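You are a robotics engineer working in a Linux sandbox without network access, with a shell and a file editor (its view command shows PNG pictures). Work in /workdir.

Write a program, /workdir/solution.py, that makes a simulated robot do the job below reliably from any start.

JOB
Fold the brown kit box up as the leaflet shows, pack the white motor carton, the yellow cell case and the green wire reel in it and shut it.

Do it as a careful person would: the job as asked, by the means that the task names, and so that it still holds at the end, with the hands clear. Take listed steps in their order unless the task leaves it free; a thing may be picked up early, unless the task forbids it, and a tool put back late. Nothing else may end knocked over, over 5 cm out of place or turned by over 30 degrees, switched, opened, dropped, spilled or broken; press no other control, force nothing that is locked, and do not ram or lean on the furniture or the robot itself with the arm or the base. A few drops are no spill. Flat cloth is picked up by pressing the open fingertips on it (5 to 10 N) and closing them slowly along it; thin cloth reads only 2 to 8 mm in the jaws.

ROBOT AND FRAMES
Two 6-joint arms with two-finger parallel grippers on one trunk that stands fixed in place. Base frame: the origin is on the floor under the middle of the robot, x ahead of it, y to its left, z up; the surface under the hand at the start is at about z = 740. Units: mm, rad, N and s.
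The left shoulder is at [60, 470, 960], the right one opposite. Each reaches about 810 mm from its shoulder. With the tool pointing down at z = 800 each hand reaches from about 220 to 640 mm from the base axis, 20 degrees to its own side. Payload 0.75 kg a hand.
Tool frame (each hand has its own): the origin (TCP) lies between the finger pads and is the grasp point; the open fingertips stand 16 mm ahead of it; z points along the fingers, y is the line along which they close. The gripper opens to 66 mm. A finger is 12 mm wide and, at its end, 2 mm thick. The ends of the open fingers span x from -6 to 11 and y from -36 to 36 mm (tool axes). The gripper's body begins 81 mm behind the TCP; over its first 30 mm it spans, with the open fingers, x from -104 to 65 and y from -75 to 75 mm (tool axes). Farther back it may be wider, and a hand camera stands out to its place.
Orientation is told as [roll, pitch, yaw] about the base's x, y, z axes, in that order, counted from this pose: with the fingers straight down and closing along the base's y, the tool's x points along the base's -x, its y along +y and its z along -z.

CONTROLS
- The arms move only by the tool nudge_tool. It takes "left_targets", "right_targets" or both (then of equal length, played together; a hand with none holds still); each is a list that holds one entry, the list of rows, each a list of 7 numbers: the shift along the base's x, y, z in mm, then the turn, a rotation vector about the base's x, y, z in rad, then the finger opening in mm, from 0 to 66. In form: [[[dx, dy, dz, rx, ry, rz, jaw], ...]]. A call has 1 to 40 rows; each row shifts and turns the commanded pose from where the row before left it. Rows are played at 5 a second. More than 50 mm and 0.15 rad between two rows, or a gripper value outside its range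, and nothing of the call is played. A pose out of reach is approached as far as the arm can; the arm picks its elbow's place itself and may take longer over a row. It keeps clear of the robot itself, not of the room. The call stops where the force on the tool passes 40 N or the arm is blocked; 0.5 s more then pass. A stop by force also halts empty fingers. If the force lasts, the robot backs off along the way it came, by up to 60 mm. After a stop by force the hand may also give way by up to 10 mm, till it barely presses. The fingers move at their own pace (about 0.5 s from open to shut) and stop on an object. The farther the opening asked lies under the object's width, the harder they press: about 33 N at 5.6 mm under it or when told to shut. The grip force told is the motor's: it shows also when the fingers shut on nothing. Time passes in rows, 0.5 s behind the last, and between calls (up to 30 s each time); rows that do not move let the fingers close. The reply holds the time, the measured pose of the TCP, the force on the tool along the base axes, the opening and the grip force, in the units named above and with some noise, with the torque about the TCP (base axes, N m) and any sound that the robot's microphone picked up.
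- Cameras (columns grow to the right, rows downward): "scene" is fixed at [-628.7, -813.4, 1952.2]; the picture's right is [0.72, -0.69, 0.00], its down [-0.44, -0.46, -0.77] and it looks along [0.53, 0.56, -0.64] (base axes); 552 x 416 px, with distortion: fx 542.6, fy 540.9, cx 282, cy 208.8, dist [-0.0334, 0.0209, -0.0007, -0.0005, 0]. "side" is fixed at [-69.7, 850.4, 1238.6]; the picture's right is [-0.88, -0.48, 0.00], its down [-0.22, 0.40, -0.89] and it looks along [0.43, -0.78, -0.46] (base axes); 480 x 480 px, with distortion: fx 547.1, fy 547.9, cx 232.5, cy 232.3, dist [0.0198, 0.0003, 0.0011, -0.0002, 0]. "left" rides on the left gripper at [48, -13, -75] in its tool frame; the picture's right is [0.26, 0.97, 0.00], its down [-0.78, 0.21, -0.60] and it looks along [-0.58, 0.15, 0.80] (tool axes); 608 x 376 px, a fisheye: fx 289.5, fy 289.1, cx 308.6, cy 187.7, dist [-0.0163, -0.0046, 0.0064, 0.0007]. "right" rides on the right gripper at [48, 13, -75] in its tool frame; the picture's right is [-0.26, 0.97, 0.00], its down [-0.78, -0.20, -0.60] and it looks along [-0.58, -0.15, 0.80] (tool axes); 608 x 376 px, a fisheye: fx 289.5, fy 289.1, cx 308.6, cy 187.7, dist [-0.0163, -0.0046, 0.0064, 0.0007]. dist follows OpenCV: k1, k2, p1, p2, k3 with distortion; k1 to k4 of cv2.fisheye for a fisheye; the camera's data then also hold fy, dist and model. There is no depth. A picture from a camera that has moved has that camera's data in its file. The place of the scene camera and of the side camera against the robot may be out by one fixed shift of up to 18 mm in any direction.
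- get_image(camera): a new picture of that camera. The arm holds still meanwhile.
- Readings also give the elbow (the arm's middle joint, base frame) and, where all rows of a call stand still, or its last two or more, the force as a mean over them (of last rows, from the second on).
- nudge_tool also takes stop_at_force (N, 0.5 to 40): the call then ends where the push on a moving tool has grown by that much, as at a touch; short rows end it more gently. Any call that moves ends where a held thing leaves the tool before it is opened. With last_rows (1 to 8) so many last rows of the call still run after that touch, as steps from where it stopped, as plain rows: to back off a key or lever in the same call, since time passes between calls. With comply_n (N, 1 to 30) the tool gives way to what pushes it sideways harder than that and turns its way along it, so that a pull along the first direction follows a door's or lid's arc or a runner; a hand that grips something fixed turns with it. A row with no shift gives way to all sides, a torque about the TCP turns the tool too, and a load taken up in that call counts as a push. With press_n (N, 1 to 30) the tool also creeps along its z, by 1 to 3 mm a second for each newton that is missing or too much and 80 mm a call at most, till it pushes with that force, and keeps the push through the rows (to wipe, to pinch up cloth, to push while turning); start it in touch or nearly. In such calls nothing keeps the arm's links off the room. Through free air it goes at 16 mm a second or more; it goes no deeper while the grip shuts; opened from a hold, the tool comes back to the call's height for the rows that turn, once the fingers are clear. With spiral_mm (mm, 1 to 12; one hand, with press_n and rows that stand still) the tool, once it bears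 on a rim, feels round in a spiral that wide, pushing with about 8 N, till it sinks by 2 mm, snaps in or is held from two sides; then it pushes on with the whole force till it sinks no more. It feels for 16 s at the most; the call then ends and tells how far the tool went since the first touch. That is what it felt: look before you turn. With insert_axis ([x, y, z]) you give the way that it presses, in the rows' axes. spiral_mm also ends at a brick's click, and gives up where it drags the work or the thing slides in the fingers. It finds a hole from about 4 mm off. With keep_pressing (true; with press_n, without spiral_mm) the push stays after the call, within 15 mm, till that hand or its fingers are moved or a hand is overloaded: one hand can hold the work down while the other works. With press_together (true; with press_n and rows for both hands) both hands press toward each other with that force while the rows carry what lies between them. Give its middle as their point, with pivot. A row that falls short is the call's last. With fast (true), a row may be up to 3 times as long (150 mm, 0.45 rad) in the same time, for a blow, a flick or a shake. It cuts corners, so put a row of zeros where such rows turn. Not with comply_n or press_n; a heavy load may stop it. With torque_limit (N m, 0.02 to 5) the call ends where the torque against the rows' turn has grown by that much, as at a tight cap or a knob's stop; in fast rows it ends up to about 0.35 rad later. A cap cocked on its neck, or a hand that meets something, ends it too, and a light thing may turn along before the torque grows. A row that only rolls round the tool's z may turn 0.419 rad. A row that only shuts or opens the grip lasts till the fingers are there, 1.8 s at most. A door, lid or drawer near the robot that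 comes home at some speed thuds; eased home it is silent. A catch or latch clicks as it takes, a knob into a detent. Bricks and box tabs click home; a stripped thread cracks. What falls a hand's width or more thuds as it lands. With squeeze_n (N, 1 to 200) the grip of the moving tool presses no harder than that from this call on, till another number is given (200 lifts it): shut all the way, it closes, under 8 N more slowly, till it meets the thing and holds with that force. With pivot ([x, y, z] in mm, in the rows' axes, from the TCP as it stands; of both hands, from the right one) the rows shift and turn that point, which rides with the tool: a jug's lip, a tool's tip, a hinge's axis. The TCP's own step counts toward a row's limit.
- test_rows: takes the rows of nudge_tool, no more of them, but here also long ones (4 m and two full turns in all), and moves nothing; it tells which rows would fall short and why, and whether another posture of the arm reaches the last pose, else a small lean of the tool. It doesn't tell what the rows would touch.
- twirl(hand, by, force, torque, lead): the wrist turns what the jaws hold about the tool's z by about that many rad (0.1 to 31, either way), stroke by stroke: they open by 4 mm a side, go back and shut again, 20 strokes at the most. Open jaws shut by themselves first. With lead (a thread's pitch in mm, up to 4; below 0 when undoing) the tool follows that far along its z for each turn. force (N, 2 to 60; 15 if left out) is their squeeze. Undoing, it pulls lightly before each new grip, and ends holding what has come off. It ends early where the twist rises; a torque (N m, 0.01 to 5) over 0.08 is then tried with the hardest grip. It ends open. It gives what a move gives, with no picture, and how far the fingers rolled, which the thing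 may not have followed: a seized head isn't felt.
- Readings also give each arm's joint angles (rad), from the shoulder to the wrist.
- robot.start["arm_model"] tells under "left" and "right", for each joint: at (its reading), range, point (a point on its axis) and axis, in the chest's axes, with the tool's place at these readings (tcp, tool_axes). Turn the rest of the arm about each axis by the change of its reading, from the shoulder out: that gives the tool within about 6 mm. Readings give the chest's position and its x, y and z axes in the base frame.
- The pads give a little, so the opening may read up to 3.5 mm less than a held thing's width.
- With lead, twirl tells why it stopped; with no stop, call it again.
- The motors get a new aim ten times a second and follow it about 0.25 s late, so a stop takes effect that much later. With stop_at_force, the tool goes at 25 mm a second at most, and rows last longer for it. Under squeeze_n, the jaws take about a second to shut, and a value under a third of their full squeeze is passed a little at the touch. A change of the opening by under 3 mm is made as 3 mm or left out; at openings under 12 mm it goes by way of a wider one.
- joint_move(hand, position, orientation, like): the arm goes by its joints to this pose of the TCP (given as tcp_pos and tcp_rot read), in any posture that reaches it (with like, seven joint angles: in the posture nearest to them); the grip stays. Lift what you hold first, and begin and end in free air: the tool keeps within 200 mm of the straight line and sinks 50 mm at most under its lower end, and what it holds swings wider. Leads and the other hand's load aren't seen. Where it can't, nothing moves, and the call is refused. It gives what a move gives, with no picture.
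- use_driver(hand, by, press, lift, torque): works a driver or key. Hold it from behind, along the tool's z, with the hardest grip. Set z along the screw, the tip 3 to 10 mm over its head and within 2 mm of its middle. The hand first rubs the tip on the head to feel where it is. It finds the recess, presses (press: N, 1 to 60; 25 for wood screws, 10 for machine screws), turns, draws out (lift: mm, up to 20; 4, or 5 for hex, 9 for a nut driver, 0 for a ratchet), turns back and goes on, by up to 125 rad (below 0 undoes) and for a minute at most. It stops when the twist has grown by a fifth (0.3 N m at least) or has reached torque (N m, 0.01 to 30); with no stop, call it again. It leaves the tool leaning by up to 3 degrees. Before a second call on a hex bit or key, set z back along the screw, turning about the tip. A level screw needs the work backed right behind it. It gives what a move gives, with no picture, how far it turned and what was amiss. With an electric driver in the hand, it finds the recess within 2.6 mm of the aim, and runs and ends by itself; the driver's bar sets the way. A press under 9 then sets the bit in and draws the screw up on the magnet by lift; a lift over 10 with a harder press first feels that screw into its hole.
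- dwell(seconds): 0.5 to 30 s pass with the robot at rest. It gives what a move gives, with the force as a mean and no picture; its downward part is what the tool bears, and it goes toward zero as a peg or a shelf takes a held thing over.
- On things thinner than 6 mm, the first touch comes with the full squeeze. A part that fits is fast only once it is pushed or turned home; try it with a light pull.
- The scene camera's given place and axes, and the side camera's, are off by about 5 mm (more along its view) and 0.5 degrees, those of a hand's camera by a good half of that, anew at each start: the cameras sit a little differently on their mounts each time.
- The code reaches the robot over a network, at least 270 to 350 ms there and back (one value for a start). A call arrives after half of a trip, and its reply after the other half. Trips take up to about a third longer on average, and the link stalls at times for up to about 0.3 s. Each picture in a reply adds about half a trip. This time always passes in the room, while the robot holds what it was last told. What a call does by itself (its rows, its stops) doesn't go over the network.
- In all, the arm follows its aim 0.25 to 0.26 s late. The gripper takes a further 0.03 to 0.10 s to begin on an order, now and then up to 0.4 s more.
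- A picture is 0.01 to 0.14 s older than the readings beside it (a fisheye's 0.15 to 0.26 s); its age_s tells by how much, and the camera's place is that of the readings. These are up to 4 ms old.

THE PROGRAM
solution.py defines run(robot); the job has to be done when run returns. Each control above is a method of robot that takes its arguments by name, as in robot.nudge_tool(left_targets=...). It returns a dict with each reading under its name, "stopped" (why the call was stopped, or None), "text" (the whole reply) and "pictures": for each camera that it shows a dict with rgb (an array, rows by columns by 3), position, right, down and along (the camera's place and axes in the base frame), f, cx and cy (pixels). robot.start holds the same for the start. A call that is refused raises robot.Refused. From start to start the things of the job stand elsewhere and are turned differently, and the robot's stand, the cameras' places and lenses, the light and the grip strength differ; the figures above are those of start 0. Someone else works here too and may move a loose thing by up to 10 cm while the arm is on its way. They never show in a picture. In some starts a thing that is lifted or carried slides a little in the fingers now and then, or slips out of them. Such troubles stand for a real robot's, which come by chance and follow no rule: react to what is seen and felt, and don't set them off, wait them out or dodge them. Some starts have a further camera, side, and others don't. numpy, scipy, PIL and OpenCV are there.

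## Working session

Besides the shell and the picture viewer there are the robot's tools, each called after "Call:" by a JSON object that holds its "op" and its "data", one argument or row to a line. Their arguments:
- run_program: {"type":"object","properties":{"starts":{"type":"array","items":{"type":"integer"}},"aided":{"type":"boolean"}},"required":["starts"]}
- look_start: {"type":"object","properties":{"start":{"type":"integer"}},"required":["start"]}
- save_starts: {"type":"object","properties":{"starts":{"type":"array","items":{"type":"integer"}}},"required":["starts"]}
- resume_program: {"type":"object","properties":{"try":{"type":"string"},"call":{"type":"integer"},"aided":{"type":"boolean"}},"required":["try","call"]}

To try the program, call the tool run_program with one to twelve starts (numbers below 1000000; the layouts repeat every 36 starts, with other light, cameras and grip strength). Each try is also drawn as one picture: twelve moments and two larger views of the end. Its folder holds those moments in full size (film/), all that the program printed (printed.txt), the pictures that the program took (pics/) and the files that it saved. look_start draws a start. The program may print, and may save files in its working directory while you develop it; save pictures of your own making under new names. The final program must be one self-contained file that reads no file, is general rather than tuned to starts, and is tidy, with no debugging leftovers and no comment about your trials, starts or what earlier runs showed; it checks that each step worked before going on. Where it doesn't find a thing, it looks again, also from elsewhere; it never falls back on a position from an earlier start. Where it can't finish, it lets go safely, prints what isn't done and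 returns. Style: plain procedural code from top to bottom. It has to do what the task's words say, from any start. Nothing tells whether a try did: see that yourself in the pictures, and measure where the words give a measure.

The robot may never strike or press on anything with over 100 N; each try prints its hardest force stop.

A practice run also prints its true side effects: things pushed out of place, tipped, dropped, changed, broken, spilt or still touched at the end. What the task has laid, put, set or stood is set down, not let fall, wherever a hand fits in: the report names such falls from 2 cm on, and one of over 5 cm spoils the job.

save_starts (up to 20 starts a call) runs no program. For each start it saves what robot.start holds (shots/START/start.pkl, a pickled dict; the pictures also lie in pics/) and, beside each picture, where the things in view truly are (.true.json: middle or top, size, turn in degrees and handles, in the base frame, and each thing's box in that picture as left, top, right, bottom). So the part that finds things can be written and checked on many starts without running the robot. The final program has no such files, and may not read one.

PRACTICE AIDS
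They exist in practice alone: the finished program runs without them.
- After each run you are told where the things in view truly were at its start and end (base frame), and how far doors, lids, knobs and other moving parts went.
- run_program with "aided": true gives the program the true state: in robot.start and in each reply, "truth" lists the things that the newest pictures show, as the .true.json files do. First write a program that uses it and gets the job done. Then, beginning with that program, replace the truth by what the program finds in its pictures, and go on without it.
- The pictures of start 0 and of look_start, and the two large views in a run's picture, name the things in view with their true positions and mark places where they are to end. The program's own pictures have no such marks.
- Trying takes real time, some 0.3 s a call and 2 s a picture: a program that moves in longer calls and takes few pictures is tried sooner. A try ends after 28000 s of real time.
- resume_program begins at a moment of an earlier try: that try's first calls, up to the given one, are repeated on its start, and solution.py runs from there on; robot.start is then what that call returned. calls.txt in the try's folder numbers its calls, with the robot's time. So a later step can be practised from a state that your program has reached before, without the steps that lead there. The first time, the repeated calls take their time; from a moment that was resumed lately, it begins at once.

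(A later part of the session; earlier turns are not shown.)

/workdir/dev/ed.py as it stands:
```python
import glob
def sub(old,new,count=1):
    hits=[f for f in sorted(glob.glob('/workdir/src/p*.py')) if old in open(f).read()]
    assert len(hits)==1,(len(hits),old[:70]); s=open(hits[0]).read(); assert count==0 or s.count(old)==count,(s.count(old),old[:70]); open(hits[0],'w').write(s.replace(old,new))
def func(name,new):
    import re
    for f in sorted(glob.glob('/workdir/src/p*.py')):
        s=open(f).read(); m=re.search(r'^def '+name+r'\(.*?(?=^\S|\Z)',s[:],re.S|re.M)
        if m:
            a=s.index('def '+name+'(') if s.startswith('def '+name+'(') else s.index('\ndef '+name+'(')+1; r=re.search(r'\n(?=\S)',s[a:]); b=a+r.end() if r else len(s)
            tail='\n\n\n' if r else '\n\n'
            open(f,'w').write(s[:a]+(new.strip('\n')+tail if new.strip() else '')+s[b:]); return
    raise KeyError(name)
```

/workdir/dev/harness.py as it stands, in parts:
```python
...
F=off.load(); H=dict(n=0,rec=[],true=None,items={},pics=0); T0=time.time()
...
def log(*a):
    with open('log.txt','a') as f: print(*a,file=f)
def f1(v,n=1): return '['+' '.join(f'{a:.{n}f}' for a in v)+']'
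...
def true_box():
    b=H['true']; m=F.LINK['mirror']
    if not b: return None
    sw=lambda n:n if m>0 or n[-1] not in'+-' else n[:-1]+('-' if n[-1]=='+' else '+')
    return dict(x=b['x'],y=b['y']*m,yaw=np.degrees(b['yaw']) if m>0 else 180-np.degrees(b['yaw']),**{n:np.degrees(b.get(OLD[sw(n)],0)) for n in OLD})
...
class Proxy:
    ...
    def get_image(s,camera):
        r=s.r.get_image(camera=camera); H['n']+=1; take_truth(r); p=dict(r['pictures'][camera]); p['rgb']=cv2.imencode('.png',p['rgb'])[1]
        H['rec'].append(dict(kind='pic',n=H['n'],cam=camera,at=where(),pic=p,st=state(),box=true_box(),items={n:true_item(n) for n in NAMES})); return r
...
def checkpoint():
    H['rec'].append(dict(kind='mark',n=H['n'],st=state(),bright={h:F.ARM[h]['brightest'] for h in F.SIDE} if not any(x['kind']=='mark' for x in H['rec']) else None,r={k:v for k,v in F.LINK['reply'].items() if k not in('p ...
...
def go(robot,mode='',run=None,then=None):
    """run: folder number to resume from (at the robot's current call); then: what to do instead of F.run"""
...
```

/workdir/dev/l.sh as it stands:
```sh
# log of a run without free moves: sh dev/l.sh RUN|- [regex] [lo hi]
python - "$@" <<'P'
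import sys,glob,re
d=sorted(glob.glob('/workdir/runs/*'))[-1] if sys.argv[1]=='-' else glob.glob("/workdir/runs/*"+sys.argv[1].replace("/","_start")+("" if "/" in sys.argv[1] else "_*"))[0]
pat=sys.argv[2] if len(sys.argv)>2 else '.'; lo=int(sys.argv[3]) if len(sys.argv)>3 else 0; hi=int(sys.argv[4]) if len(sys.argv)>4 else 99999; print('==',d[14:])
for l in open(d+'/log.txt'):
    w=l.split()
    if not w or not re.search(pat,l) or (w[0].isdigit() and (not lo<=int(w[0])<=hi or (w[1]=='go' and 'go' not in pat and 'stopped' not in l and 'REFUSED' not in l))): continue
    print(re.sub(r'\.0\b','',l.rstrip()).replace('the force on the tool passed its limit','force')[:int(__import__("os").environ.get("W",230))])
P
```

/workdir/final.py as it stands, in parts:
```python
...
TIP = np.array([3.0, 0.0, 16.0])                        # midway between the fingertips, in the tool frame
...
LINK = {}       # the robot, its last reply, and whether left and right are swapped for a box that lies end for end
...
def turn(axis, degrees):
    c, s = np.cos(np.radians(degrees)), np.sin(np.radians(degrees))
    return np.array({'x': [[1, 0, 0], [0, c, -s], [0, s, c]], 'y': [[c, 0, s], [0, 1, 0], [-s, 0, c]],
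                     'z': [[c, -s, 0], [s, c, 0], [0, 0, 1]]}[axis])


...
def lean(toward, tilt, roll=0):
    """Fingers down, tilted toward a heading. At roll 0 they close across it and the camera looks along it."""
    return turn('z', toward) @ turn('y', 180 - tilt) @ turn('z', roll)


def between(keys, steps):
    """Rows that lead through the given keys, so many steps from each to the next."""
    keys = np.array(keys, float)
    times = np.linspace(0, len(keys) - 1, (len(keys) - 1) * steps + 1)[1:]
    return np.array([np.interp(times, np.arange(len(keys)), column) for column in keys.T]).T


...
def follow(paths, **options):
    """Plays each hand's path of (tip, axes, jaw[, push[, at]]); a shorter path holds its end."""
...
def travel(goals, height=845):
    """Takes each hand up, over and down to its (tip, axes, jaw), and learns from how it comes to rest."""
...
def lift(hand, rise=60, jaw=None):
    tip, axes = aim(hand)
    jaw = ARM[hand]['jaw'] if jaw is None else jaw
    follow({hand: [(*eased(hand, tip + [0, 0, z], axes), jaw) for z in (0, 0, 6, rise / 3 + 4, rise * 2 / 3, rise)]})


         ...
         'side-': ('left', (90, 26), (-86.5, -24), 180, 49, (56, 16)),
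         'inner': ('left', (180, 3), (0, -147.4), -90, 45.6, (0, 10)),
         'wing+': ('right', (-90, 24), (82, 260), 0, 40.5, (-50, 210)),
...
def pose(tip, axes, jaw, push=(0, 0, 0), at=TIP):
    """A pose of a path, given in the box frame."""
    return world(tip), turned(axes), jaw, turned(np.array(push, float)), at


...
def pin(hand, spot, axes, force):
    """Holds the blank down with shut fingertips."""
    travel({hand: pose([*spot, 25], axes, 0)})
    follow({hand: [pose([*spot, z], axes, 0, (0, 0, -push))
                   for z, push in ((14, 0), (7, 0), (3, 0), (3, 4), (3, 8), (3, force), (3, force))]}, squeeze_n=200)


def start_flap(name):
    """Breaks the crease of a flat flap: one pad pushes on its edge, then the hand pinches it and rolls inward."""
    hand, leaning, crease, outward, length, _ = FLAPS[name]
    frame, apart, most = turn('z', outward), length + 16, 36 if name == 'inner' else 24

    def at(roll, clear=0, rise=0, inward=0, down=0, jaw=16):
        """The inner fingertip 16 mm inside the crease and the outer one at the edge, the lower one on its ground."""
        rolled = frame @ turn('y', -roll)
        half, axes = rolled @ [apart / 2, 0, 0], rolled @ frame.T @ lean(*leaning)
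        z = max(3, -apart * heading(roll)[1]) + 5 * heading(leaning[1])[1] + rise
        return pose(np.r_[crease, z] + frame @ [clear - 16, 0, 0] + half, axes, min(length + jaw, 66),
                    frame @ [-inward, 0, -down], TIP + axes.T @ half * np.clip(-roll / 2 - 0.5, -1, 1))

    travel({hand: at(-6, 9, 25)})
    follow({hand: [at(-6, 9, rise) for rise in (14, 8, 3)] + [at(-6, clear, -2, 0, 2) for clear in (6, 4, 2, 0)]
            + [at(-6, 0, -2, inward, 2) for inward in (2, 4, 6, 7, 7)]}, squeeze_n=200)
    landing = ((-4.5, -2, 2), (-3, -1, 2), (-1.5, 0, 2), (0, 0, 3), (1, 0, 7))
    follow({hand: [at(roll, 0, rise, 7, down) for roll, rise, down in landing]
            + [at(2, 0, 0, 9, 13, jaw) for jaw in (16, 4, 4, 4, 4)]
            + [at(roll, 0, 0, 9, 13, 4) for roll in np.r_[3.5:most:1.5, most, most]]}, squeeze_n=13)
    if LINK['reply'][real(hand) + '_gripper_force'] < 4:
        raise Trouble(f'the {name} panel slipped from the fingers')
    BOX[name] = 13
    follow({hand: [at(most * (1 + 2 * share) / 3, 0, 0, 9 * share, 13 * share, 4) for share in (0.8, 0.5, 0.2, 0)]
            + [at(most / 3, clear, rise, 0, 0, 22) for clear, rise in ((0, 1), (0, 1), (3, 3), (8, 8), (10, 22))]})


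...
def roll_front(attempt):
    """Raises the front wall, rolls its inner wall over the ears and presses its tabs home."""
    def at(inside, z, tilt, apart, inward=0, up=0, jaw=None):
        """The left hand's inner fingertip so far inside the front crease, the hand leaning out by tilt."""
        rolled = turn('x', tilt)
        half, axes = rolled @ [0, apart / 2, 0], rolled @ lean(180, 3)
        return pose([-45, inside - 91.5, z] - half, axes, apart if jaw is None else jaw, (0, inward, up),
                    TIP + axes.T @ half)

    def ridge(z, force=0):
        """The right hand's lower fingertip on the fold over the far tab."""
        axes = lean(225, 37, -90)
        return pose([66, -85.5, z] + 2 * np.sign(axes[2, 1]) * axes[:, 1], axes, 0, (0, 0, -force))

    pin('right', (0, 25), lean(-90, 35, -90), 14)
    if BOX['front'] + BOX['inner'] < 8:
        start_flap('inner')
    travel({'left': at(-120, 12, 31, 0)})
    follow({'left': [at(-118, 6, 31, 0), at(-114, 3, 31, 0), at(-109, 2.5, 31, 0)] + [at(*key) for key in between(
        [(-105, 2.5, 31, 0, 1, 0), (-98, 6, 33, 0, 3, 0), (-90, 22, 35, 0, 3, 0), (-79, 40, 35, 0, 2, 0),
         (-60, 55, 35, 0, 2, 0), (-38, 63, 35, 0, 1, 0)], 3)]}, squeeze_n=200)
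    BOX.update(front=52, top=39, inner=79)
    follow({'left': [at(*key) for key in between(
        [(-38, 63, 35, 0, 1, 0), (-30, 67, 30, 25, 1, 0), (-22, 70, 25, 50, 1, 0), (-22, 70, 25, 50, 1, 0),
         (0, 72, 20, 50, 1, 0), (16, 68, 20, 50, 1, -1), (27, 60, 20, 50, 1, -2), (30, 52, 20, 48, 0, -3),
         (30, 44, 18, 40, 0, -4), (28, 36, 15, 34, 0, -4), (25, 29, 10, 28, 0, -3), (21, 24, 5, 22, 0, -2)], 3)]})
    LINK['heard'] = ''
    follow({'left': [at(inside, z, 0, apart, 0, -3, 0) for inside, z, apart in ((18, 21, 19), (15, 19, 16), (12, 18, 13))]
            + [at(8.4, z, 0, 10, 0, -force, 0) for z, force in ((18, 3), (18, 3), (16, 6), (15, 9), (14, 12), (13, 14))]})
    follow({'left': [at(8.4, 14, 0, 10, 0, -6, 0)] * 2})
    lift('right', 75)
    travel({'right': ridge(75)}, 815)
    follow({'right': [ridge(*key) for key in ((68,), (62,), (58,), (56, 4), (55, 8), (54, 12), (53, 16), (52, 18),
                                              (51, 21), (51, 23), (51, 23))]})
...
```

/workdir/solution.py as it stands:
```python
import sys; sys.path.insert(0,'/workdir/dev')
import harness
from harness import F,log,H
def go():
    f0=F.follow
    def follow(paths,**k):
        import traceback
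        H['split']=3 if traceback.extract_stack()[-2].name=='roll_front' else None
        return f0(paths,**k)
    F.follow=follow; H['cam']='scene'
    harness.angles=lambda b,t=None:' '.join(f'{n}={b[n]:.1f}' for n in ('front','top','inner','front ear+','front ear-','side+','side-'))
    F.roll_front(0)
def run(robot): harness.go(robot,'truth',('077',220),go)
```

Call:
{"op": "resume_program", "data": {
  "try": "077_start8",
  "call": 220,
  "aided": true
}}

```text
start 8: the program ran to its end; ended at 787 s after 48 calls; force stops 1, the hardest at 40 N; side effects: kit box is still touched; kit box front is still touched; kit box roll is still touched; kit box inner is still touched; picture: runs/079_start8/film.png
truly, at the start (base frame, mm): brown kit box middle [441.0, 72.0, 741.0], turned 174.0 degrees; white motor carton middle [570.0, 294.0, 755.0], turned 59.0 degrees; brown kit box inside top [441.0, 70.0, 743.0], turned 174.0 degrees; yellow cell case middle [561.0, -455.0, 751.0], turned -21.0 degrees; green wire reel middle [534.0, 426.0, 754.0], turned -53.0 degrees; brown kit box right lid wing middle [317.0, -147.0, 741.0], turned to 0.0 degrees (shut 90.0, open 0.0); brown kit box right back ear middle [319.0, -32.0, 741.0], turned to 0.0 degrees (shut 90.0, open 0.0); brown kit box lid middle [418.0, -154.0, 741.0], turned to 0.0 degrees (shut 90.0, open 0.0); brown kit box back wall middle [429.0, -44.0, 741.0], turned to -0.0 degrees (shut 90.0, open 0.0); brown kit box right front ear middle [343.0, 200.0, 741.0], turned to -0.0 degrees (shut 90.0, open 0.0); brown kit box front wall middle [453.0, 188.0, 741.0], turned to -0.0 degrees (shut 90.0, open 0.0); brown kit box wall top middle [456.0, 215.0, 741.0], turned to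 -0.0 degrees (shut 90.0, open 0.0); brown kit box lid flap middle [407.0, -260.0, 741.0], turned to 0.0 degrees (shut 90.0, open 0.0); brown kit box inner wall middle [459.0, 243.0, 741.0], turned to 0.0 degrees (shut 90.0, open 0.0); brown kit box right side middle [330.0, 83.0, 741.0], turned to 0.0 degrees (shut 90.0, open 0.0); brown kit box left lid wing middle [518.0, -168.0, 741.0], turned to 0.0 degrees (shut 90.0, open 0.0)
truly, at the end (base frame, mm): brown kit box middle [408.0, 50.0, 741.0], turned 178.0 degrees; white motor carton middle [602.0, 340.0, 755.0], turned -1.0 degrees; brown kit box inside top [408.0, 48.0, 743.0], turned 178.0 degrees; yellow cell case middle [561.0, -455.0, 751.0], turned -21.0 degrees; green wire reel middle [534.0, 426.0, 754.0], turned -53.0 degrees; brown kit box left front ear middle [468.0, 136.0, 765.0], turned to 89.5 degrees (shut 90.0, open 0.0); brown kit box inner wall middle [411.0, 125.0, 786.0], turned to 127.2 degrees (shut 90.0, open 0.0); brown kit box wall top middle [412.0, 146.0, 794.0], turned to -5.7 degrees (shut 90.0, open 0.0); brown kit box front wall middle [412.0, 143.0, 766.0], turned to 85.0 degrees (shut 90.0, open 0.0); brown kit box right back ear middle [347.0, -37.0, 765.0], turned to 87.6 degrees (shut 90.0, open 0.0); brown kit box left back ear middle [463.0, -41.0, 765.0], turned to 88.6 degrees (shut 90.0, open 0.0); brown kit box back wall middle [404.0, -66.0, 742.0], turned to 0.2 degrees (shut 90.0, open 0.0); brown kit box right side middle [323.0, 53.0, 766.0], turned to 92.1 degrees (shut 90.0, open 0.0); brown kit box left side middle [494.0, 46.0, 766.0], turned to 91.9 degrees (shut 90.0, open 0.0); brown kit box right front ear middle [355.0, 135.0, 765.0], turned to 99.6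 degrees (shut 90.0, open 0.0); brown kit box lid middle [399.0, -177.0, 742.0], turned to -0.2 degrees (shut 90.0, open 0.0)
truly, parts that move: brown kit box right lid wing turns from 90 (shut) to 0 (open) degrees: 0 at the start, 0 to 0.2 on the way, 0.2 at the end; brown kit box right back ear turns from 90 (shut) to 0 (open) degrees: 0 at the start, -42.9 to 154.5 on the way, 87.6 at the end; brown kit box lid turns from 90 (shut) to 0 (open) degrees: 0 at the start, -0.3 to 1.2 on the way, -0.2 at the end; brown kit box back wall turns from 90 (shut) to 0 (open) degrees: -0 at the start, -1.5 to 1.3 on the way, 0.2 at the end; brown kit box right front ear turns from 90 (shut) to 0 (open) degrees: -0 at the start, -42.9 to 154.2 on the way, 99.6 at the end; brown kit box front wall turns from 90 (shut) to 0 (open) degrees: -0 at the start, -5.6 to 90.5 on the way, 85 at the end; brown kit box wall top turns from 90 (shut) to 0 (open) degrees: -0 at the start, -5.7 to 14.6 on the way, -5.7 at the end; brown kit box lid flap turns from 90 (shut) to 0 (open) degrees: 0 at the start, 0 to 0.1 on the way, 0.1 at the end
trouble stopped in row 3 (left hand): the force on the tool passed its limit at 40 N (the readings are from after the stop); the commanded pose is now the measured one
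```

```bash
cd /workdir; W=200 sh dev/l.sh - . | sed 's/front ear/fe/g; s/roll_front://; s/ r\[[^]]*\]//' | paste -sd'\n' | awk '/^      row/{printf "   ->%s\n", substr($0,14); next}{printf "%s", $0}' | cut -c1-200
```

```text
== 079_start8222 pin:823 r [-1.5 23.1 2.7] d[-1.5 -1.9 -0.3] F[-2 -3 17] g0224 start_flap:841 l [0.8 -164.5 3.1] d[0.8 -2.5 1.6] F[4 -15 7] g64225 start_flap:844 l [0.6 -161 17.8] d[0.6 -4.7 -3.5] F[6
230 938 l [-45.2 -195.8 4.8] d[-0.2 -66.3 -58.2] F[7 -13 6] g0   ->406.4 52.4 179.3] front=-0 top=1.2 inner=16.9 fe+=87.4 fe-=88.5 side+=89.5 side-=91.4
232 938 l [-47 -182.9 26.7] d[-2 -53.4 -36.3] F[-5 -5 -3] g0   ->407.1 51.7 178.8] front=0.9 top=10.8 inner=33 fe+=87.4 fe-=88.5 side+=89.5 side-=91.4
234 938 l [-46.9 -172.9 42.9] d[-1.9 -43.4 -20.1] F[2 -4 -3] g0   ->[407.1 51.8 178.8] front=10.7 top=12.6 inner=34.8 fe+=87.4 fe-=88.5 side+=89.5 side-=91.4
236 938 l [-46.5 -154.4 58.4] d[-1.5 -24.9 -4.6] F[2 -5 0] g0   ->[407.1 51.8 178.8] front=19.1 top=14.6 inner=45.5 fe+=87.4 fe-=88.5 side+=89.5 side-=91.4
238 938 l [-47.7 -133 66.6] d[-2.7 -3.5 3.6] F[5 -5 -2] g0   ->[407.2 51.8 178.8] front=29.5 top=14.2 inner=60 fe+=87.4 fe-=88.5 side+=89.5 side-=91.4
240 942 l [-49 -134.3 66.6] d[-4 -52.8 43.6] F[2 -4 -3] g24.6   ->407.2 51.8 178.8] front=38.5 top=12.9 inner=60.2 fe+=87.4 fe-=88.5 side+=89.5 side-=91.4
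242 942 l [-48.5 -138.2 65.4] d[-3.5 -56.8 42.4] F[-1 -3 -2] g49.6   ->407.2 51.8 178.8] front=45.5 top=11.4 inner=59.9 fe+=87.4 fe-=88.5 side+=89.5 side-=91.4
244 942 l [-48.5 -137.3 66.6] d[-3.5 -55.8 43.5] F[-1 -3 -2] g49.6   ->407.2 51.8 178.8] front=46.7 top=11.2 inner=59 fe+=87.4 fe-=88.5 side+=89.5 side-=91.4
246 942 l [-47.5 -117.2 65.9] d[-2.5 -35.7 42.9] F[7 -7 3] g49.6   ->[407.1 51.8 178.8] front=57 top=12 inner=70.6 fe+=87.4 fe-=88.6 side+=89.5 side-=91.4
248 942 l [-47.5 -100.8 61.2] d[-2.5 -19.3 38.1] F[5 -6 5] g49.8   ->[407.1 51.8 178.8] front=68.4 top=12 inner=76.2 fe+=88.2 fe-=88.9 side+=89.5 side-=91.4
250 942 l [-47 -90.3 52] d[-2 -8.9 28.9] F[6 -5 5] g49.8   ->[407.1 51.8 178.8] front=76.8 top=11.6 inner=85.4 fe+=88.7 fe-=89.2 side+=89.5 side-=91.4
252 942 l [-46.9 -87.3 42] d[-1.9 -5.8 18.9] F[6 -5 5] g46.8   ->[407.1 51.9 178.8] front=78.6 top=11.6 inner=99.7 fe+=88.9 fe-=89.2 side+=89.5 side-=91.4
254 942 l [-46.5 -83.9 37.2] d[-1.5 -2.5 14.2] F[7 -6 5] g40.2   ->[407.1 51.8 178.8] front=76.3 top=11.2 inner=111.7 fe+=88.8 fe-=89.2 side+=89.6 side-=91.4
256 942 l [-46.2 -82 35.8] d[-1.2 -0.5 12.8] F[11 -9 12] g35.8   ->[407.1 51.9 178.8] front=79 top=3.1 inner=120.7 fe+=89 fe-=90 side+=90.2 side-=91.5
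258 942 l [-45.9 -80 34.9] d[-0.9 1.5 11.9] F[12 -11 15] g33.8   ->[407.1 51.8 178.8] front=82.2 top=-1.1 inner=127.1 fe+=91.3 fe-=92.4 side+=90.9 side-=91.8
260 942 l [-46.6 -82.6 26.6] d[-1.6 -1.1 3.6] F[-2 2 2] g22.6 stopped in row 3 (left hand): the held thing left the tool; the commanded pose is now the   ->[407.6 52.1 178.7] front=90.5 top=8.5 inner=
262 942 l [-51.1 -79.1 39.8] d[-6.1 2.3 16.8] F[13 -14 20] g43 | r [-2.8 28.5 2.6] d[-2.8 3.5 -0.4] r[0.6 0.9 0.5] F[-7 -5 15] g0263 947 l [-50.3 -77.4 40.2] d[-5.3 10.7 27.2] F[-4 7 18] g43.2   ->408
265 947 l [-50.4 -78.4 39.9] d[-5.4 9.7 26.9] F[7 -3 32] g37.2   ->408.1 49.7 177.9] front=81.6 top=-4.1 inner=124.6 fe+=99.5 fe-=89.4 side+=92.1 side-=91.9
267 947 l [-50.9 -77.3 40.5] d[-5.9 10.8 27.5] F[0 -1 5] g33.4 stopped in row 3 (left hand): force at 40 N (the readings   ->408.2 49.7 177.8] front=84.5 top=-5.6 inner=126.9 fe+=99.6 fe-=89.5 side+=9
TROUBLE stopped in row 3 (left hand): force at 40 N (the readings are from after the stop); the commanded pose is now the measured onewall 177 t 785.8
```

```bash
cd /workdir/dev; python - <<'P'
from ed import *
sub("'inner': ('left', (180, 3), (0, -147.4), -90, 45.6, (0, 10)),","'top': ('left', (180, 3), (0, -140.5), -90, 52.5, (0, 10)),")
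sub("frame, apart, most = turn('z', outward), length + 16, 36 if name == 'inner' else 24","frame, apart, most = turn('z', outward), min(length + 16, 66), 36 if name == 'top' else 24")
sub("The inner fingertip 16 mm inside the crease and the outer one at the edge, the lower one on its ground.","The outer fingertip at the edge and the inner one inside the crease, the lower one on its ground.")
sub("frame @ [clear - 16, 0, 0] + half","frame @ [clear + length - apart, 0, 0] + half")
sub("""    if BOX['front'] + BOX['inner'] < 8:
        start_flap('inner')""","""    if BOX['front'] + BOX['top'] < 8:
        start_flap('top')""")
sub('''    def at(inside, z, tilt, apart, inward=0, up=0, jaw=None):
        """The left hand's inner fingertip so far inside the front crease, the hand leaning out by tilt."""''','''    def at(inside, z, tilt, apart, inward=0, up=0, jaw=None):
        """The left hand's inner fingertip so far inside the front crease, the hand leaning out by tilt."""''')
sub('''        [(-38, 63, 35, 0, 1, 0), (-30, 67, 30, 25, 1, 0), (-22, 70, 25, 50, 1, 0), (-22, 70, 25, 50, 1, 0),
         (0, 72, 20, 50, 1, 0), (16, 68, 20, 50, 1, -1), (27, 60, 20, 50, 1, -2), (30, 52, 20, 48, 0, -3),
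         (30, 44, 18, 40, 0, -4), (28, 36, 15, 34, 0, -4), (25, 29, 10, 28, 0, -3), (21, 24, 5, 22, 0, -2)], 3)]})''',
'''        [(-38, 63, 35, 0, 1, 0), (-30, 67, 35, 30, 1, 0), (-22, 70, 35, 62, 1, 0),
         (0, 70, 35, 62, 1, 0), (16, 68, 35, 62, 1, -1), (31, 62, 35, 55, 2, -2), (35, 54, 30, 44, 2, -4),
         (34, 44, 22, 39.5, 0, -9), (31, 35, 17, 35, 0, -9), (25, 27, 10, 28, 0, -6), (20, 22, 4, 22, 0, -3)], 3)]})''')
P
cd ..; cat > dev/ang.sh <<'P'
W=300 sh dev/l.sh ${1:--} . | python -c "
import sys,re
for l in sys.stdin:
    l=l.rstrip()
    if l.startswith('      row'): print('  ->',re.sub(r'^ *row \d+ ','',l))
    else: print(re.sub(r' [dr]\[[^]]*\]','',l).replace('roll_front:','').replace('the commanded pose is now the','')[:150],end='' if re.match(r'\d+ roll_front',l) else '\n')
"
P
sed -i "s/harness.angles=.*/harness.angles=lambda b,t=None:' '.join(f'{b[n]:.0f}' for n in ('front','top','inner','front ear+','front ear-'))/" solution.py
```

```text
(no output)
```

Call:
{"op": "resume_program", "data": {
  "try": "077_start8",
  "call": 220,
  "aided": true
}}

```text
start 8: the program ran to its end; ended at 729 s after 5 calls; force stops 0; side effects: kit box is still touched; kit box front is still touched; kit box inner is still touched; picture: runs/080_start8/film.png
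truly, at the start (base frame, mm): brown kit box middle [441.0, 72.0, 741.0], turned 174.0 degrees; white motor carton middle [570.0, 294.0, 755.0], turned 59.0 degrees; brown kit box inside top [441.0, 70.0, 743.0], turned 174.0 degrees; yellow cell case middle [561.0, -455.0, 751.0], turned -21.0 degrees; green wire reel middle [534.0, 426.0, 754.0], turned -53.0 degrees; brown kit box right lid wing middle [317.0, -147.0, 741.0], turned to 0.0 degrees (shut 90.0, open 0.0); brown kit box right back ear middle [319.0, -32.0, 741.0], turned to 0.0 degrees (shut 90.0, open 0.0); brown kit box lid middle [418.0, -154.0, 741.0], turned to 0.0 degrees (shut 90.0, open 0.0); brown kit box back wall middle [429.0, -44.0, 741.0], turned to -0.0 degrees (shut 90.0, open 0.0); brown kit box right front ear middle [343.0, 200.0, 741.0], turned to -0.0 degrees (shut 90.0, open 0.0); brown kit box front wall middle [453.0, 188.0, 741.0], turned to -0.0 degrees (shut 90.0, open 0.0); brown kit box wall top middle [456.0, 215.0, 741.0], turned to -0.0 degrees (shut 90.0, open 0.0); brown kit box lid flap middle [407.0, -260.0, 741.0], turned to 0.0 degrees (shut 90.0, open 0.0); brown kit box inner wall middle [459.0, 243.0, 741.0], turned to 0.0 degrees (shut 90.0, open 0.0); brown kit box right side middle [330.0, 83.0, 741.0], turned to 0.0 degrees (shut 90.0, open 0.0); brown kit box left lid wing middle [518.0, -168.0, 741.0], turned to 0.0 degrees (shut 90.0, open 0.0)
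truly, at the end (base frame, mm): brown kit box middle [406.0, 53.0, 741.0], turned 179.0 degrees; white motor carton middle [602.0, 340.0, 755.0], turned -1.0 degrees; brown kit box inside top [406.0, 51.0, 743.0], turned 179.0 degrees; yellow cell case middle [561.0, -455.0, 751.0], turned -21.0 degrees; green wire reel middle [534.0, 426.0, 754.0], turned -53.0 degrees; brown kit box inner wall middle [408.0, 215.0, 762.0], turned to 36.2 degrees (shut 90.0, open 0.0); brown kit box wall top middle [408.0, 197.0, 742.0], turned to 14.1 degrees (shut 90.0, open 0.0); brown kit box front wall middle [408.0, 169.0, 741.0], turned to -0.1 degrees (shut 90.0, open 0.0); brown kit box left front ear middle [464.0, 141.0, 765.0], turned to 88.6 degrees (shut 90.0, open 0.0); brown kit box right back ear middle [346.0, -36.0, 766.0], turned to 87.7 degrees (shut 90.0, open 0.0); brown kit box right front ear middle [350.0, 143.0, 766.0], turned to 87.4 degrees (shut 90.0, open 0.0); brown kit box left back ear middle [464.0, -37.0, 765.0], turned to 88.8 degrees (shut 90.0, open 0.0); brown kit box back wall middle [405.0, -64.0, 741.0], turned to 0.1 degrees (shut 90.0, open 0.0); brown kit box right side middle [320.0, 54.0, 766.0], turned to 89.5 degrees (shut 90.0, open 0.0); brown kit box left side middle [492.0, 51.0, 766.0], turned to 91.4 degrees (shut 90.0, open 0.0); brown kit box lid middle [404.0, -175.0, 742.0], turned to -0.1 degrees (shut 90.0, open 0.0)
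truly, parts that move: brown kit box right lid wing turns from 90 (shut) to 0 (open) degrees: 0 at the start, 0 to 0.2 on the way, 0.2 at the end; brown kit box right back ear turns from 90 (shut) to 0 (open) degrees: 0 at the start, 0 to 87.7 on the way, 87.7 at the end; brown kit box lid turns from 90 (shut) to 0 (open) degrees: 0 at the start, -0.1 to 0 on the way, -0.1 at the end; brown kit box back wall turns from 90 (shut) to 0 (open) degrees: -0 at the start, -0 to 0.2 on the way, 0.1 at the end; brown kit box right front ear turns from 90 (shut) to 0 (open) degrees: -0 at the start, -0 to 87.4 on the way, 87.4 at the end; brown kit box front wall turns from 90 (shut) to 0 (open) degrees: -0 at the start, -0.7 to 0.2 on the way, -0.1 at the end; brown kit box wall top turns from 90 (shut) to 0 (open) degrees: -0 at the start, -0 to 14.3 on the way, 14.1 at the end; brown kit box lid flap turns from 90 (shut) to 0 (open) degrees: 0 at the start, 0 to 0.1 on the way, 0.1 at the end
trouble the top panel slipped from the fingers
```

```bash
cd /workdir; sh dev/ang.sh
```

```text
== 080_start8
222 pin:823 r [-1.5 23.1 2.7] F[-2 -2 18] g0
224 start_flap:841 l [-1.6 -162.6 3.7] F[3 -14 2] g66
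225 start_flap:844 l [-0.9 -156.3 19.3] F[2 -19 16] g58
TROUBLE the top panel slipped from the fingers
wall 9 t 729.1
```

```bash
cd /workdir/dev; python - <<'P'
from ed import *
sub("'top': ('left', (180, 3), (0, -140.5), -90, 52.5, (0, 10)),","'inner': ('left', (180, 3), (0, -147.4), -90, 45.6, (0, 10)),")
sub("min(length + 16, 66), 36 if name == 'top' else 24","length + 16, 36 if name == 'inner' else 24")
sub("The outer fingertip at the edge and the inner one inside the crease, the lower one on its ground.","The inner fingertip 16 mm inside the crease and the outer one at the edge, the lower one on its ground.")
sub("frame @ [clear + length - apart, 0, 0] + half","frame @ [clear - 16, 0, 0] + half")
sub("""    if BOX['front'] + BOX['top'] < 8:
        start_flap('top')""","""    if BOX['front'] + BOX['inner'] < 8:
        start_flap('inner')""")
P
```

```text
(no output)
```

Call:
{"op": "resume_program", "data": {
  "try": "077_start8",
  "call": 220,
  "aided": true
}}

```text
start 8: the program ran to its end; ended at 809 s after 68 calls; force stops 1, the hardest at 40 N; side effects: kit box roll is still touched; kit box inner is still touched; picture: runs/081_start8/film.png
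truly, at the start (base frame, mm): brown kit box middle [441.0, 72.0, 741.0], turned 174.0 degrees; white motor carton middle [570.0, 294.0, 755.0], turned 59.0 degrees; brown kit box inside top [441.0, 70.0, 743.0], turned 174.0 degrees; yellow cell case middle [561.0, -455.0, 751.0], turned -21.0 degrees; green wire reel middle [534.0, 426.0, 754.0], turned -53.0 degrees; brown kit box right lid wing middle [317.0, -147.0, 741.0], turned to 0.0 degrees (shut 90.0, open 0.0); brown kit box right back ear middle [319.0, -32.0, 741.0], turned to 0.0 degrees (shut 90.0, open 0.0); brown kit box lid middle [418.0, -154.0, 741.0], turned to 0.0 degrees (shut 90.0, open 0.0); brown kit box back wall middle [429.0, -44.0, 741.0], turned to -0.0 degrees (shut 90.0, open 0.0); brown kit box right front ear middle [343.0, 200.0, 741.0], turned to -0.0 degrees (shut 90.0, open 0.0); brown kit box front wall middle [453.0, 188.0, 741.0], turned to -0.0 degrees (shut 90.0, open 0.0); brown kit box wall top middle [456.0, 215.0, 741.0], turned to -0.0 degrees (shut 90.0, open 0.0); brown kit box lid flap middle [407.0, -260.0, 741.0], turned to 0.0 degrees (shut 90.0, open 0.0); brown kit box inner wall middle [459.0, 243.0, 741.0], turned to 0.0 degrees (shut 90.0, open 0.0); brown kit box right side middle [330.0, 83.0, 741.0], turned to 0.0 degrees (shut 90.0, open 0.0); brown kit box left lid wing middle [518.0, -168.0, 741.0], turned to 0.0 degrees (shut 90.0, open 0.0)
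truly, at the end (base frame, mm): brown kit box middle [406.0, 50.0, 741.0], turned 178.0 degrees; white motor carton middle [602.0, 340.0, 755.0], turned -1.0 degrees; brown kit box inside top [406.0, 49.0, 743.0], turned 178.0 degrees; yellow cell case middle [561.0, -455.0, 751.0], turned -21.0 degrees; green wire reel middle [534.0, 426.0, 754.0], turned -53.0 degrees; brown kit box left front ear middle [465.0, 138.0, 765.0], turned to 88.8 degrees (shut 90.0, open 0.0); brown kit box right front ear middle [352.0, 141.0, 765.0], turned to 89.0 degrees (shut 90.0, open 0.0); brown kit box inner wall middle [408.0, 143.0, 791.0], turned to 106.3 degrees (shut 90.0, open 0.0); brown kit box wall top middle [409.0, 167.0, 788.0], turned to 11.8 degrees (shut 90.0, open 0.0); brown kit box front wall middle [408.0, 154.0, 763.0], turned to 61.2 degrees (shut 90.0, open 0.0); brown kit box right side middle [320.0, 53.0, 766.0], turned to 91.9 degrees (shut 90.0, open 0.0); brown kit box left side middle [491.0, 48.0, 766.0], turned to 91.7 degrees (shut 90.0, open 0.0); brown kit box right back ear middle [345.0, -37.0, 765.0], turned to 87.4 degrees (shut 90.0, open 0.0); brown kit box left back ear middle [461.0, -40.0, 765.0], turned to 88.3 degrees (shut 90.0, open 0.0); brown kit box back wall middle [402.0, -66.0, 742.0], turned to -0.0 degrees (shut 90.0, open 0.0); brown kit box right lid wing middle [298.0, -177.0, 742.0], turned to 0.4 degrees (shut 90.0, open 0.0)
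truly, parts that move: brown kit box right lid wing turns from 90 (shut) to 0 (open) degrees: 0 at the start, 0 to 0.4 on the way, 0.4 at the end; brown kit box right back ear turns from 90 (shut) to 0 (open) degrees: 0 at the start, 0 to 87.7 on the way, 87.4 at the end; brown kit box lid turns from 90 (shut) to 0 (open) degrees: 0 at the start, -0.1 to 0 on the way, 0 at the end; brown kit box back wall turns from 90 (shut) to 0 (open) degrees: -0 at the start, -0.2 to 0.5 on the way, -0 at the end; brown kit box right front ear turns from 90 (shut) to 0 (open) degrees: -0 at the start, -0 to 126.7 on the way, 89 at the end; brown kit box front wall turns from 90 (shut) to 0 (open) degrees: -0 at the start, -0.7 to 90.6 on the way, 61.2 at the end; brown kit box wall top turns from 90 (shut) to 0 (open) degrees: -0 at the start, -0 to 19.9 on the way, 11.8 at the end; brown kit box lid flap turns from 90 (shut) to 0 (open) degrees: 0 at the start, 0 to 0.1 on the way, 0.1 at the end
trouble stopped in row 3 (right hand): the force on the tool passed its limit at 40 N (the readings are from after the stop); the commanded pose is now the measured one
```

```bash
cd /workdir; sh dev/ang.sh
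```

```text
== 081_start8
222 pin:823 r [-1.6 23.2 2.6] F[-2 -2 18] g0
224 start_flap:841 l [0.9 -164.4 2.8] F[6 -18 7] g64
225 start_flap:844 l [0.6 -159.7 18.6] F[4 -21 18] g53.6
226 start_flap:850 l [0.9 -172.8 31.8] F[-7 6 -4] g66
228 938 l [-44.4 -201.9 1.7] F[7 -2 4] g0  -> [406.3 52.6 179.4] -0 1 14 87 88
230 938 l [-45.8 -195.8 3.7] F[9 -13 5] g0  -> [406.7 52.3 179.2] -0 1 16 87 88
232 938 l [-48.1 -183.7 26.2] F[-5 -6 -3] g0  -> [407.2 51.7 178.8] 1 10 32 87 88
234 938 l [-47.3 -172.6 43.1] F[2 -5 -4] g0  -> [407.3 51.8 178.7] 10 13 36 87 88
236 938 l [-47.2 -153.7 58.2] F[1 -3 -4] g0  -> [407.2 51.8 178.8] 19 15 46 87 88
238 938 l [-46.9 -132.5 66.9] F[4 -5 -1] g0  -> [407.2 51.7 178.8] 31 15 58 87 88
240 942 l [-46 -136.4 57.7] F[-2 -1 5] g29.8  -> [407.3 51.8 178.7] 46 11 51 87 88
242 942 l [-45.6 -141.1 52.2] F[-1 -1 4] g62  -> [407.3 51.8 178.7] 57 9 45 87 89
244 942 l [-45.3 -117.7 53.8] F[9 -5 4] g62  -> [407.4 51.8 178.7] 78 8 44 89 89
246 942 l [-44.8 -101.6 51] F[9 -6 5] g62  -> [407.2 51.8 178.8] 90 9 44 90 90
248 942 l [-48.3 -86.5 47.6] F[6 -8 7] g54.8  -> [407.2 51.8 178.8] 91 17 60 90 90
250 942 l [-46.4 -76.9 43] F[6 -5 6] g44.2  -> [407.2 51.8 178.8] 90 17 80 90 90
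252 942 l [-42.6 -81.2 27.3] F[6 -4 5] g38.8  -> [407.3 51.8 178.7] 86 16 116 89 90
254 942 l [-41.8 -81.9 20.7] F[6 -4 5] g36  -> [407.2 51.7 178.8] 88 15 127 90 90
256 942 l [-41.6 -81.5 19.1] F[8 -4 5] g28.4  -> [407.2 51.9 178.7] 90 14 134 90 90
258 942 l [-42.2 -82.1 19] F[-3 2 2] g22.4 stopped in row 3 (left hand): the held thing left the tool;   -> [407.5 52.1 178.7] 90 20 135 90 90
260 942 l [-46.5 -86.4 20.5] F[9 -9 9] g43.8 | r [-0.7 27.3 3] F[-4 -3 16] g0261 947 l [-46.1 -87.5 18.9] F[-7 5 4] g44  -> [406.3 56.5 179.6] 74 6 109 127 89
263 947 l [-46.8 -87.8 18.7] F[2 -2 16] g44  -> [406.3 56.4 179.6] 73 6 109 126 89
265 947 l [-45.3 -90.9 7.6] F[-1 -0 19] g42  -> [406.2 56.5 179.6] 70 9 109 120 89
267 949 l [-44.1 -91.2 7.5] F[1 -1 0] g41.8  -> [405.7 56.7 179.7] 70 9 108 120 89
269 950 r [3.7 27.2 72.1] F[1 1 -5] g0271 952 r [66.4 -83.6 53.6] F[4 13 4] g0  -> [406.4 56.6 179.7] 69 10 108 89 89
273 952 r [65.6 -85.7 51.8] F[5 14 18] g0  -> [406.5 55.4 179.5] 68 10 110 89 89
275 952 r [65.2 -85.4 50.6] F[3 11 28] g0  -> [406.8 55.7 179.6] 68 10 110 89 89
277 952 r [65.2 -85.9 51.3] F[4 10 30] g0  -> [406.8 55.9 179.5] 68 10 110 89 89
279 954 l [-44.5 -92.2 10] F[0 -1 -3] g41.8  -> [406.8 56.1 179.5] 68 10 110 89 89
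281 954 l [-44.2 -93 10.5] F[-3 2 -5] g41.8  -> [407 56.5 179.7] 68 10 110 89 89
283 954 l [-44.5 -93 11.1] F[-2 2 -5] g41.8  -> [407 56.7 179.7] 68 10 110 89 89
285 957 l [-45.5 -90.5 18.1] F[-1 0 -4] g49.8  -> [407.2 56.6 179.6] 68 10 110 89 89
287 957 l [-47.7 -90 50.4] F[-2 0 7] g50 stopped in row 3 (right hand): force at 40 N (the reading  -> [405.7 50.9 178.5] 62 12 107 89 89
TROUBLE stopped in row 3 (right hand): force at 40 N (the readings are from after the stop);  measured one
wall 56 t 807.9
```

```bash
cd /workdir; cat > dev/x2.py <<'P'
import numpy as np, harness
from harness import F,H,log,f1,true_box
from final import *
def T(tag,cam='scene'):
    F.LINK['robot'].get_image(cam); t=true_box(); log('   T',tag,f1([t['x'],t['y'],t['yaw']%360]),' '.join(f'{t[n]:.0f}' for n in ('front','top','inner','front ear+','front ear-')))
P
cat dev/off.py | head -20
```

```text
"""offline helpers: loads the parts of the final program as module F"""
import sys,types,glob,pickle,os,time; sys.path.insert(0,'/workdir/dev')
import numpy as np, cv2, cam
np.set_printoptions(precision=2,suppress=True,linewidth=170)
def source(): return ''.join(open(f).read() for f in sorted(glob.glob('/workdir/src/p*.py')))
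def load():
    open('/workdir/final.py','w').write(source()); F=types.ModuleType('final'); exec(compile(source(),'/workdir/final.py','exec'),F.__dict__); return F
def overlay(F,view,rgb,box,k=2):
    im=cv2.resize(rgb[:,:,::-1],None,fx=k,fy=k,interpolation=cv2.INTER_CUBIC); s=F.edge_search(view,box,1.5)
    for p,m in zip(s['pixels'],s['match'].max(1)): cv2.circle(im,tuple(np.int32(((p+.5)*k-.5)*8)),10,(0,255,0) if m>.6 else (0,0,255),-1,cv2.LINE_AA,3)
    return im[::-1,::-1].copy()
def sheet(ims,c,path='/workdir/m.png'):
    ims=list(ims)+[0*ims[0]]*(-len(ims)%c); cv2.imwrite(path,np.vstack([np.hstack(ims[i:i+c]) for i in range(0,len(ims),c)]))
```

```bash
cd /workdir; cat >> dev/harness.py <<'P'
def T(tag,names=('front','top','inner','front ear+','front ear-'),cam='scene'):
    F.LINK['robot'].get_image(cam); t=true_box(); log('   T',tag,f1([t['x'],t['y'],t['yaw']%360]),' '.join(f'{t[n]:.0f}' for n in names))
def ex(code): F.__dict__.update(T=T,H=H,log=log,checkpoint=checkpoint,f1=f1,true_box=true_box); exec(compile(code,'final.py','exec'),F.__dict__)
P
rm dev/x2.py
cat > solution.py <<'P'
import sys; sys.path.insert(0,'/workdir/dev')
import harness
from harness import F,log,H
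harness.ex('''
def at(inside, z, tilt, apart, inward=0, up=0, jaw=None):
    rolled = turn('x', tilt)
    half, axes = rolled @ [0, apart / 2, 0], rolled @ lean(180, 3)
    return pose([-45, inside - 91.5, z] - half, axes, apart if jaw is None else jaw, (0, inward, up), TIP + axes.T @ half)
def ridge(z, force=0, y=-86.5):
    axes = lean(225, 37, -90)
    return pose([66, y, z] + 2 * np.sign(axes[2, 1]) * axes[:, 1], axes, 0, (0, 0, -force))
def test():
    pin('right', (0, 25), lean(-90, 35, -90), 14)
    start_flap('inner')
    travel({'left': at(-120, 12, 31, 0)})
    follow({'left': [at(-118, 6, 31, 0), at(-114, 3, 31, 0), at(-109, 2.5, 31, 0)] + [at(*key) for key in between(
        [(-105, 2.5, 31, 0, 1, 0), (-98, 6, 33, 0, 3, 0), (-90, 22, 35, 0, 3, 0), (-79, 40, 35, 0, 2, 0),
         (-60, 55, 35, 0, 2, 0), (-38, 63, 35, 0, 1, 0)], 3)]}, squeeze_n=200)
    follow({'left': [at(*key) for key in between(
        [(-38, 63, 35, 0, 1, 0), (-30, 67, 35, 30, 1, 0), (-22, 70, 35, 62, 1, 0),
         (0, 70, 35, 62, 1, 0), (16, 68, 35, 62, 1, -1), (31, 62, 35, 55, 2, -2), (35, 54, 30, 44, 2, -4),
         (34, 44, 22, 39.5, 0, -7), (31, 35, 17, 35, 0, -7), (25, 27, 10, 28, 0, -5), (20, 22, 4, 22, 0, -3)], 3)]})
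    T('rolled')
    follow({'left': [at(inside, z, 0, apart, 0, -3, 0) for inside, z, apart in ((18, 21, 19), (15, 19, 16), (12, 18, 13))]
            + [at(8.4, z, 0, 10, 0, -force, 0) for z, force in ((18, 3), (18, 3), (16, 6), (15, 9), (14, 12), (13, 14))]})
    T('pinched')
    follow({'left': [at(8.4, 14, 0, 10, 0, -6, 0)] * 2})
    lift('right', 75)
    travel({'right': ridge(75)}, 815)
    T('over',cam='right'); checkpoint()
    follow({'left': [at(8.4, 14, 0, 10, 0, -3, 0)] * 3}, squeeze_n=8)
    T('soft')
    follow({'right': [ridge(*key) for key in ((68,), (62,), (58,), (56, 4), (55, 8), (54, 12))]}); T('12')
    for f in (16,20,24,28):
        follow({'right': [ridge(52,f-2),ridge(52,f),ridge(52,f)]}); T(f)
    for g in (12,15,18,0):
        follow({'left': [at(8.4, 14, 0, 10, 0, -3, g)] * 3}); T(f'jaw {g}')
    follow({'left': [at(8.4, z, 0, 10, jaw=jaw) for z, jaw in ((20, 30), (20, 30), (20, 50), (40, 50), (65, 50), (85, 50))]})
    lift('right'); T('end')
''')
def run(robot): harness.go(robot,'truth',('077',220),F.test)
P
```

```text
(no output)
```

Call:
{"op": "resume_program", "data": {
  "try": "077_start8",
  "call": 220,
  "aided": true
}}

```text
start 8: the program ran to its end; ended at 787 s after 39 calls; force stops 0; side effects: none; picture: runs/082_start8/film.png
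truly, at the start (base frame, mm): brown kit box middle [441.0, 72.0, 741.0], turned 174.0 degrees; white motor carton middle [570.0, 294.0, 755.0], turned 59.0 degrees; brown kit box inside top [441.0, 70.0, 743.0], turned 174.0 degrees; yellow cell case middle [561.0, -455.0, 751.0], turned -21.0 degrees; green wire reel middle [534.0, 426.0, 754.0], turned -53.0 degrees; brown kit box right lid wing middle [317.0, -147.0, 741.0], turned to 0.0 degrees (shut 90.0, open 0.0); brown kit box right back ear middle [319.0, -32.0, 741.0], turned to 0.0 degrees (shut 90.0, open 0.0); brown kit box lid middle [418.0, -154.0, 741.0], turned to 0.0 degrees (shut 90.0, open 0.0); brown kit box back wall middle [429.0, -44.0, 741.0], turned to -0.0 degrees (shut 90.0, open 0.0); brown kit box right front ear middle [343.0, 200.0, 741.0], turned to -0.0 degrees (shut 90.0, open 0.0); brown kit box front wall middle [453.0, 188.0, 741.0], turned to -0.0 degrees (shut 90.0, open 0.0); brown kit box wall top middle [456.0, 215.0, 741.0], turned to -0.0 degrees (shut 90.0, open 0.0); brown kit box lid flap middle [407.0, -260.0, 741.0], turned to 0.0 degrees (shut 90.0, open 0.0); brown kit box inner wall middle [459.0, 243.0, 741.0], turned to 0.0 degrees (shut 90.0, open 0.0); brown kit box right side middle [330.0, 83.0, 741.0], turned to 0.0 degrees (shut 90.0, open 0.0); brown kit box left lid wing middle [518.0, -168.0, 741.0], turned to 0.0 degrees (shut 90.0, open 0.0)
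truly, at the end (base frame, mm): brown kit box middle [410.0, 54.0, 742.0], turned 179.0 degrees; white motor carton middle [602.0, 340.0, 755.0], turned -1.0 degrees; brown kit box inside top [410.0, 52.0, 743.0], turned 179.0 degrees; yellow cell case middle [561.0, -455.0, 751.0], turned -21.0 degrees; green wire reel middle [534.0, 426.0, 754.0], turned -53.0 degrees; brown kit box wall top middle [412.0, 142.0, 790.0], turned to 93.4 degrees (shut 90.0, open 0.0); brown kit box left front ear middle [468.0, 141.0, 765.0], turned to 89.6 degrees (shut 90.0, open 0.0); brown kit box front wall middle [412.0, 145.0, 766.0], turned to 89.4 degrees (shut 90.0, open 0.0); brown kit box inner wall middle [412.0, 138.0, 766.0], turned to 85.7 degrees (shut 90.0, open 0.0); brown kit box right front ear middle [355.0, 143.0, 766.0], turned to 89.6 degrees (shut 90.0, open 0.0); brown kit box left side middle [496.0, 52.0, 766.0], turned to 91.6 degrees (shut 90.0, open 0.0); brown kit box right side middle [324.0, 55.0, 766.0], turned to 90.6 degrees (shut 90.0, open 0.0); brown kit box left back ear middle [467.0, -36.0, 765.0], turned to 88.7 degrees (shut 90.0, open 0.0); brown kit box right back ear middle [349.0, -35.0, 766.0], turned to 87.6 degrees (shut 90.0, open 0.0); brown kit box back wall middle [408.0, -63.0, 742.0], turned to -0.1 degrees (shut 90.0, open 0.0); brown kit box right lid wing middle [304.0, -175.0, 742.0], turned to 0.2 degrees (shut 90.0, open 0.0)
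truly, parts that move: brown kit box right lid wing turns from 90 (shut) to 0 (open) degrees: 0 at the start, 0 to 0.2 on the way, 0.2 at the end; brown kit box right back ear turns from 90 (shut) to 0 (open) degrees: 0 at the start, 0 to 87.7 on the way, 87.6 at the end; brown kit box lid turns from 90 (shut) to 0 (open) degrees: 0 at the start, -0.1 to 0.1 on the way, 0.1 at the end; brown kit box back wall turns from 90 (shut) to 0 (open) degrees: -0 at the start, -1.7 to 0.2 on the way, -0.1 at the end; brown kit box right front ear turns from 90 (shut) to 0 (open) degrees: -0 at the start, -0 to 90 on the way, 89.6 at the end; brown kit box front wall turns from 90 (shut) to 0 (open) degrees: -0 at the start, -0.7 to 90.6 on the way, 89.4 at the end; brown kit box wall top turns from 90 (shut) to 0 (open) degrees: -0 at the start, -0 to 94.1 on the way, 93.4 at the end; brown kit box lid flap turns from 90 (shut) to 0 (open) degrees: 0 at the start, 0 to 0.1 on the way, 0.1 at the end
```

```bash
cd /workdir; W=170 sh dev/l.sh - . 227 999 | sed 's/ r\[[^]]*\]//'
```

```text
== 082_start8
228 test:13 l [-46.2 -132.4 65] d[-1.2 -2.9 2] F[3 -5 -1] g0
229 test:16 l [-43 -82.6 20.3] d[2 -0.2 -1] F[9 -6 4] g20.4
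   T rolled [407.1 52 178.8] 90 18 137 90 90
231 test:21 l [-43.7 -88.7 16.1] d[1.3 -0.6 3.1] F[3 -1 23] g8
   T pinched [407.2 52 178.8] 91 58 121 90 90
233 test:24 l [-43.8 -88.2 17.1] d[1.2 -0.1 3.1] F[-4 5 1] g8
234 test:25 r [-0.6 23.4 79.9] d[-0.6 -1.6 1.9] F[1 1 -5] g0
   T over [409.1 53.4 179.2] 90 59 120 90 90
237 test:28 l [-45.3 -90.5 17.6] d[-0.3 -2.4 3.6] F[-0 -0 -2] g8.6
   T soft [410.2 53.9 179.4] 90 59 120 90 90
239 test:30 r [65.6 -87.6 54.7] d[0.8 0 -0.5] F[5 13 18] g0
   T 12 [410.2 53.6 179.2] 90 60 119 90 90
241 test:32 r [65 -88.1 54.3] d[0.1 -0.5 1.1] F[-2 -3 24] g0
   T 16 [409.9 53.9 179] 90 61 118 90 90
243 test:32 r [65.6 -88.6 54.5] d[0.8 -1 1.3] F[-3 -3 27] g0
   T 20 [409.9 53.7 179] 90 65 115 90 90
245 test:32 r [64.9 -87.4 54.3] d[0 0.3 1.1] F[3 10 28] g0
   T 24 [410 53.6 179.1] 90 69 111 90 90
247 test:32 r [65.4 -87.1 52.8] d[0.5 0.5 -0.4] F[1 6 35] g0  ['heard: click, click']
   T 28 [409.9 53.6 179] 90 81 99 90 90
249 test:34 l [-46.3 -90.9 18.6] d[-1.3 -2.8 4.6] F[1 -1 -2] g12
   T jaw 12 [410.2 53.6 178.9] 90 90 91 90 90
251 test:34 l [-46.2 -90.6 19.9] d[-1.2 -2.5 5.9] F[3 -2 -3] g14.8
   T jaw 15 [410.2 53.6 178.9] 90 94 87 90 90
253 test:34 l [-46.8 -90.1 20.4] d[-1.8 -2 6.4] F[2 -1 -2] g17.8
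   T jaw 18 [410.2 53.6 178.9] 90 94 87 90 90
255 test:34 l [-46.8 -90.1 20.4] d[-1.8 -2 6.4] F[0 0 -0] g8.6
   T jaw 0 [410.1 53.6 178.8] 90 94 86 90 90
257 test:35 l [-45.3 -91.1 86.3] d[-0.3 -3 1.3] F[1 -1 -5] g49.6
258 test:36 r [64.8 -86.1 111.2] d[-0.1 1.5 -2] F[1 1 -5] g0
   T end [410.1 53.6 178.8] 89 93 86 90 90
wall 42 t 785.8
```

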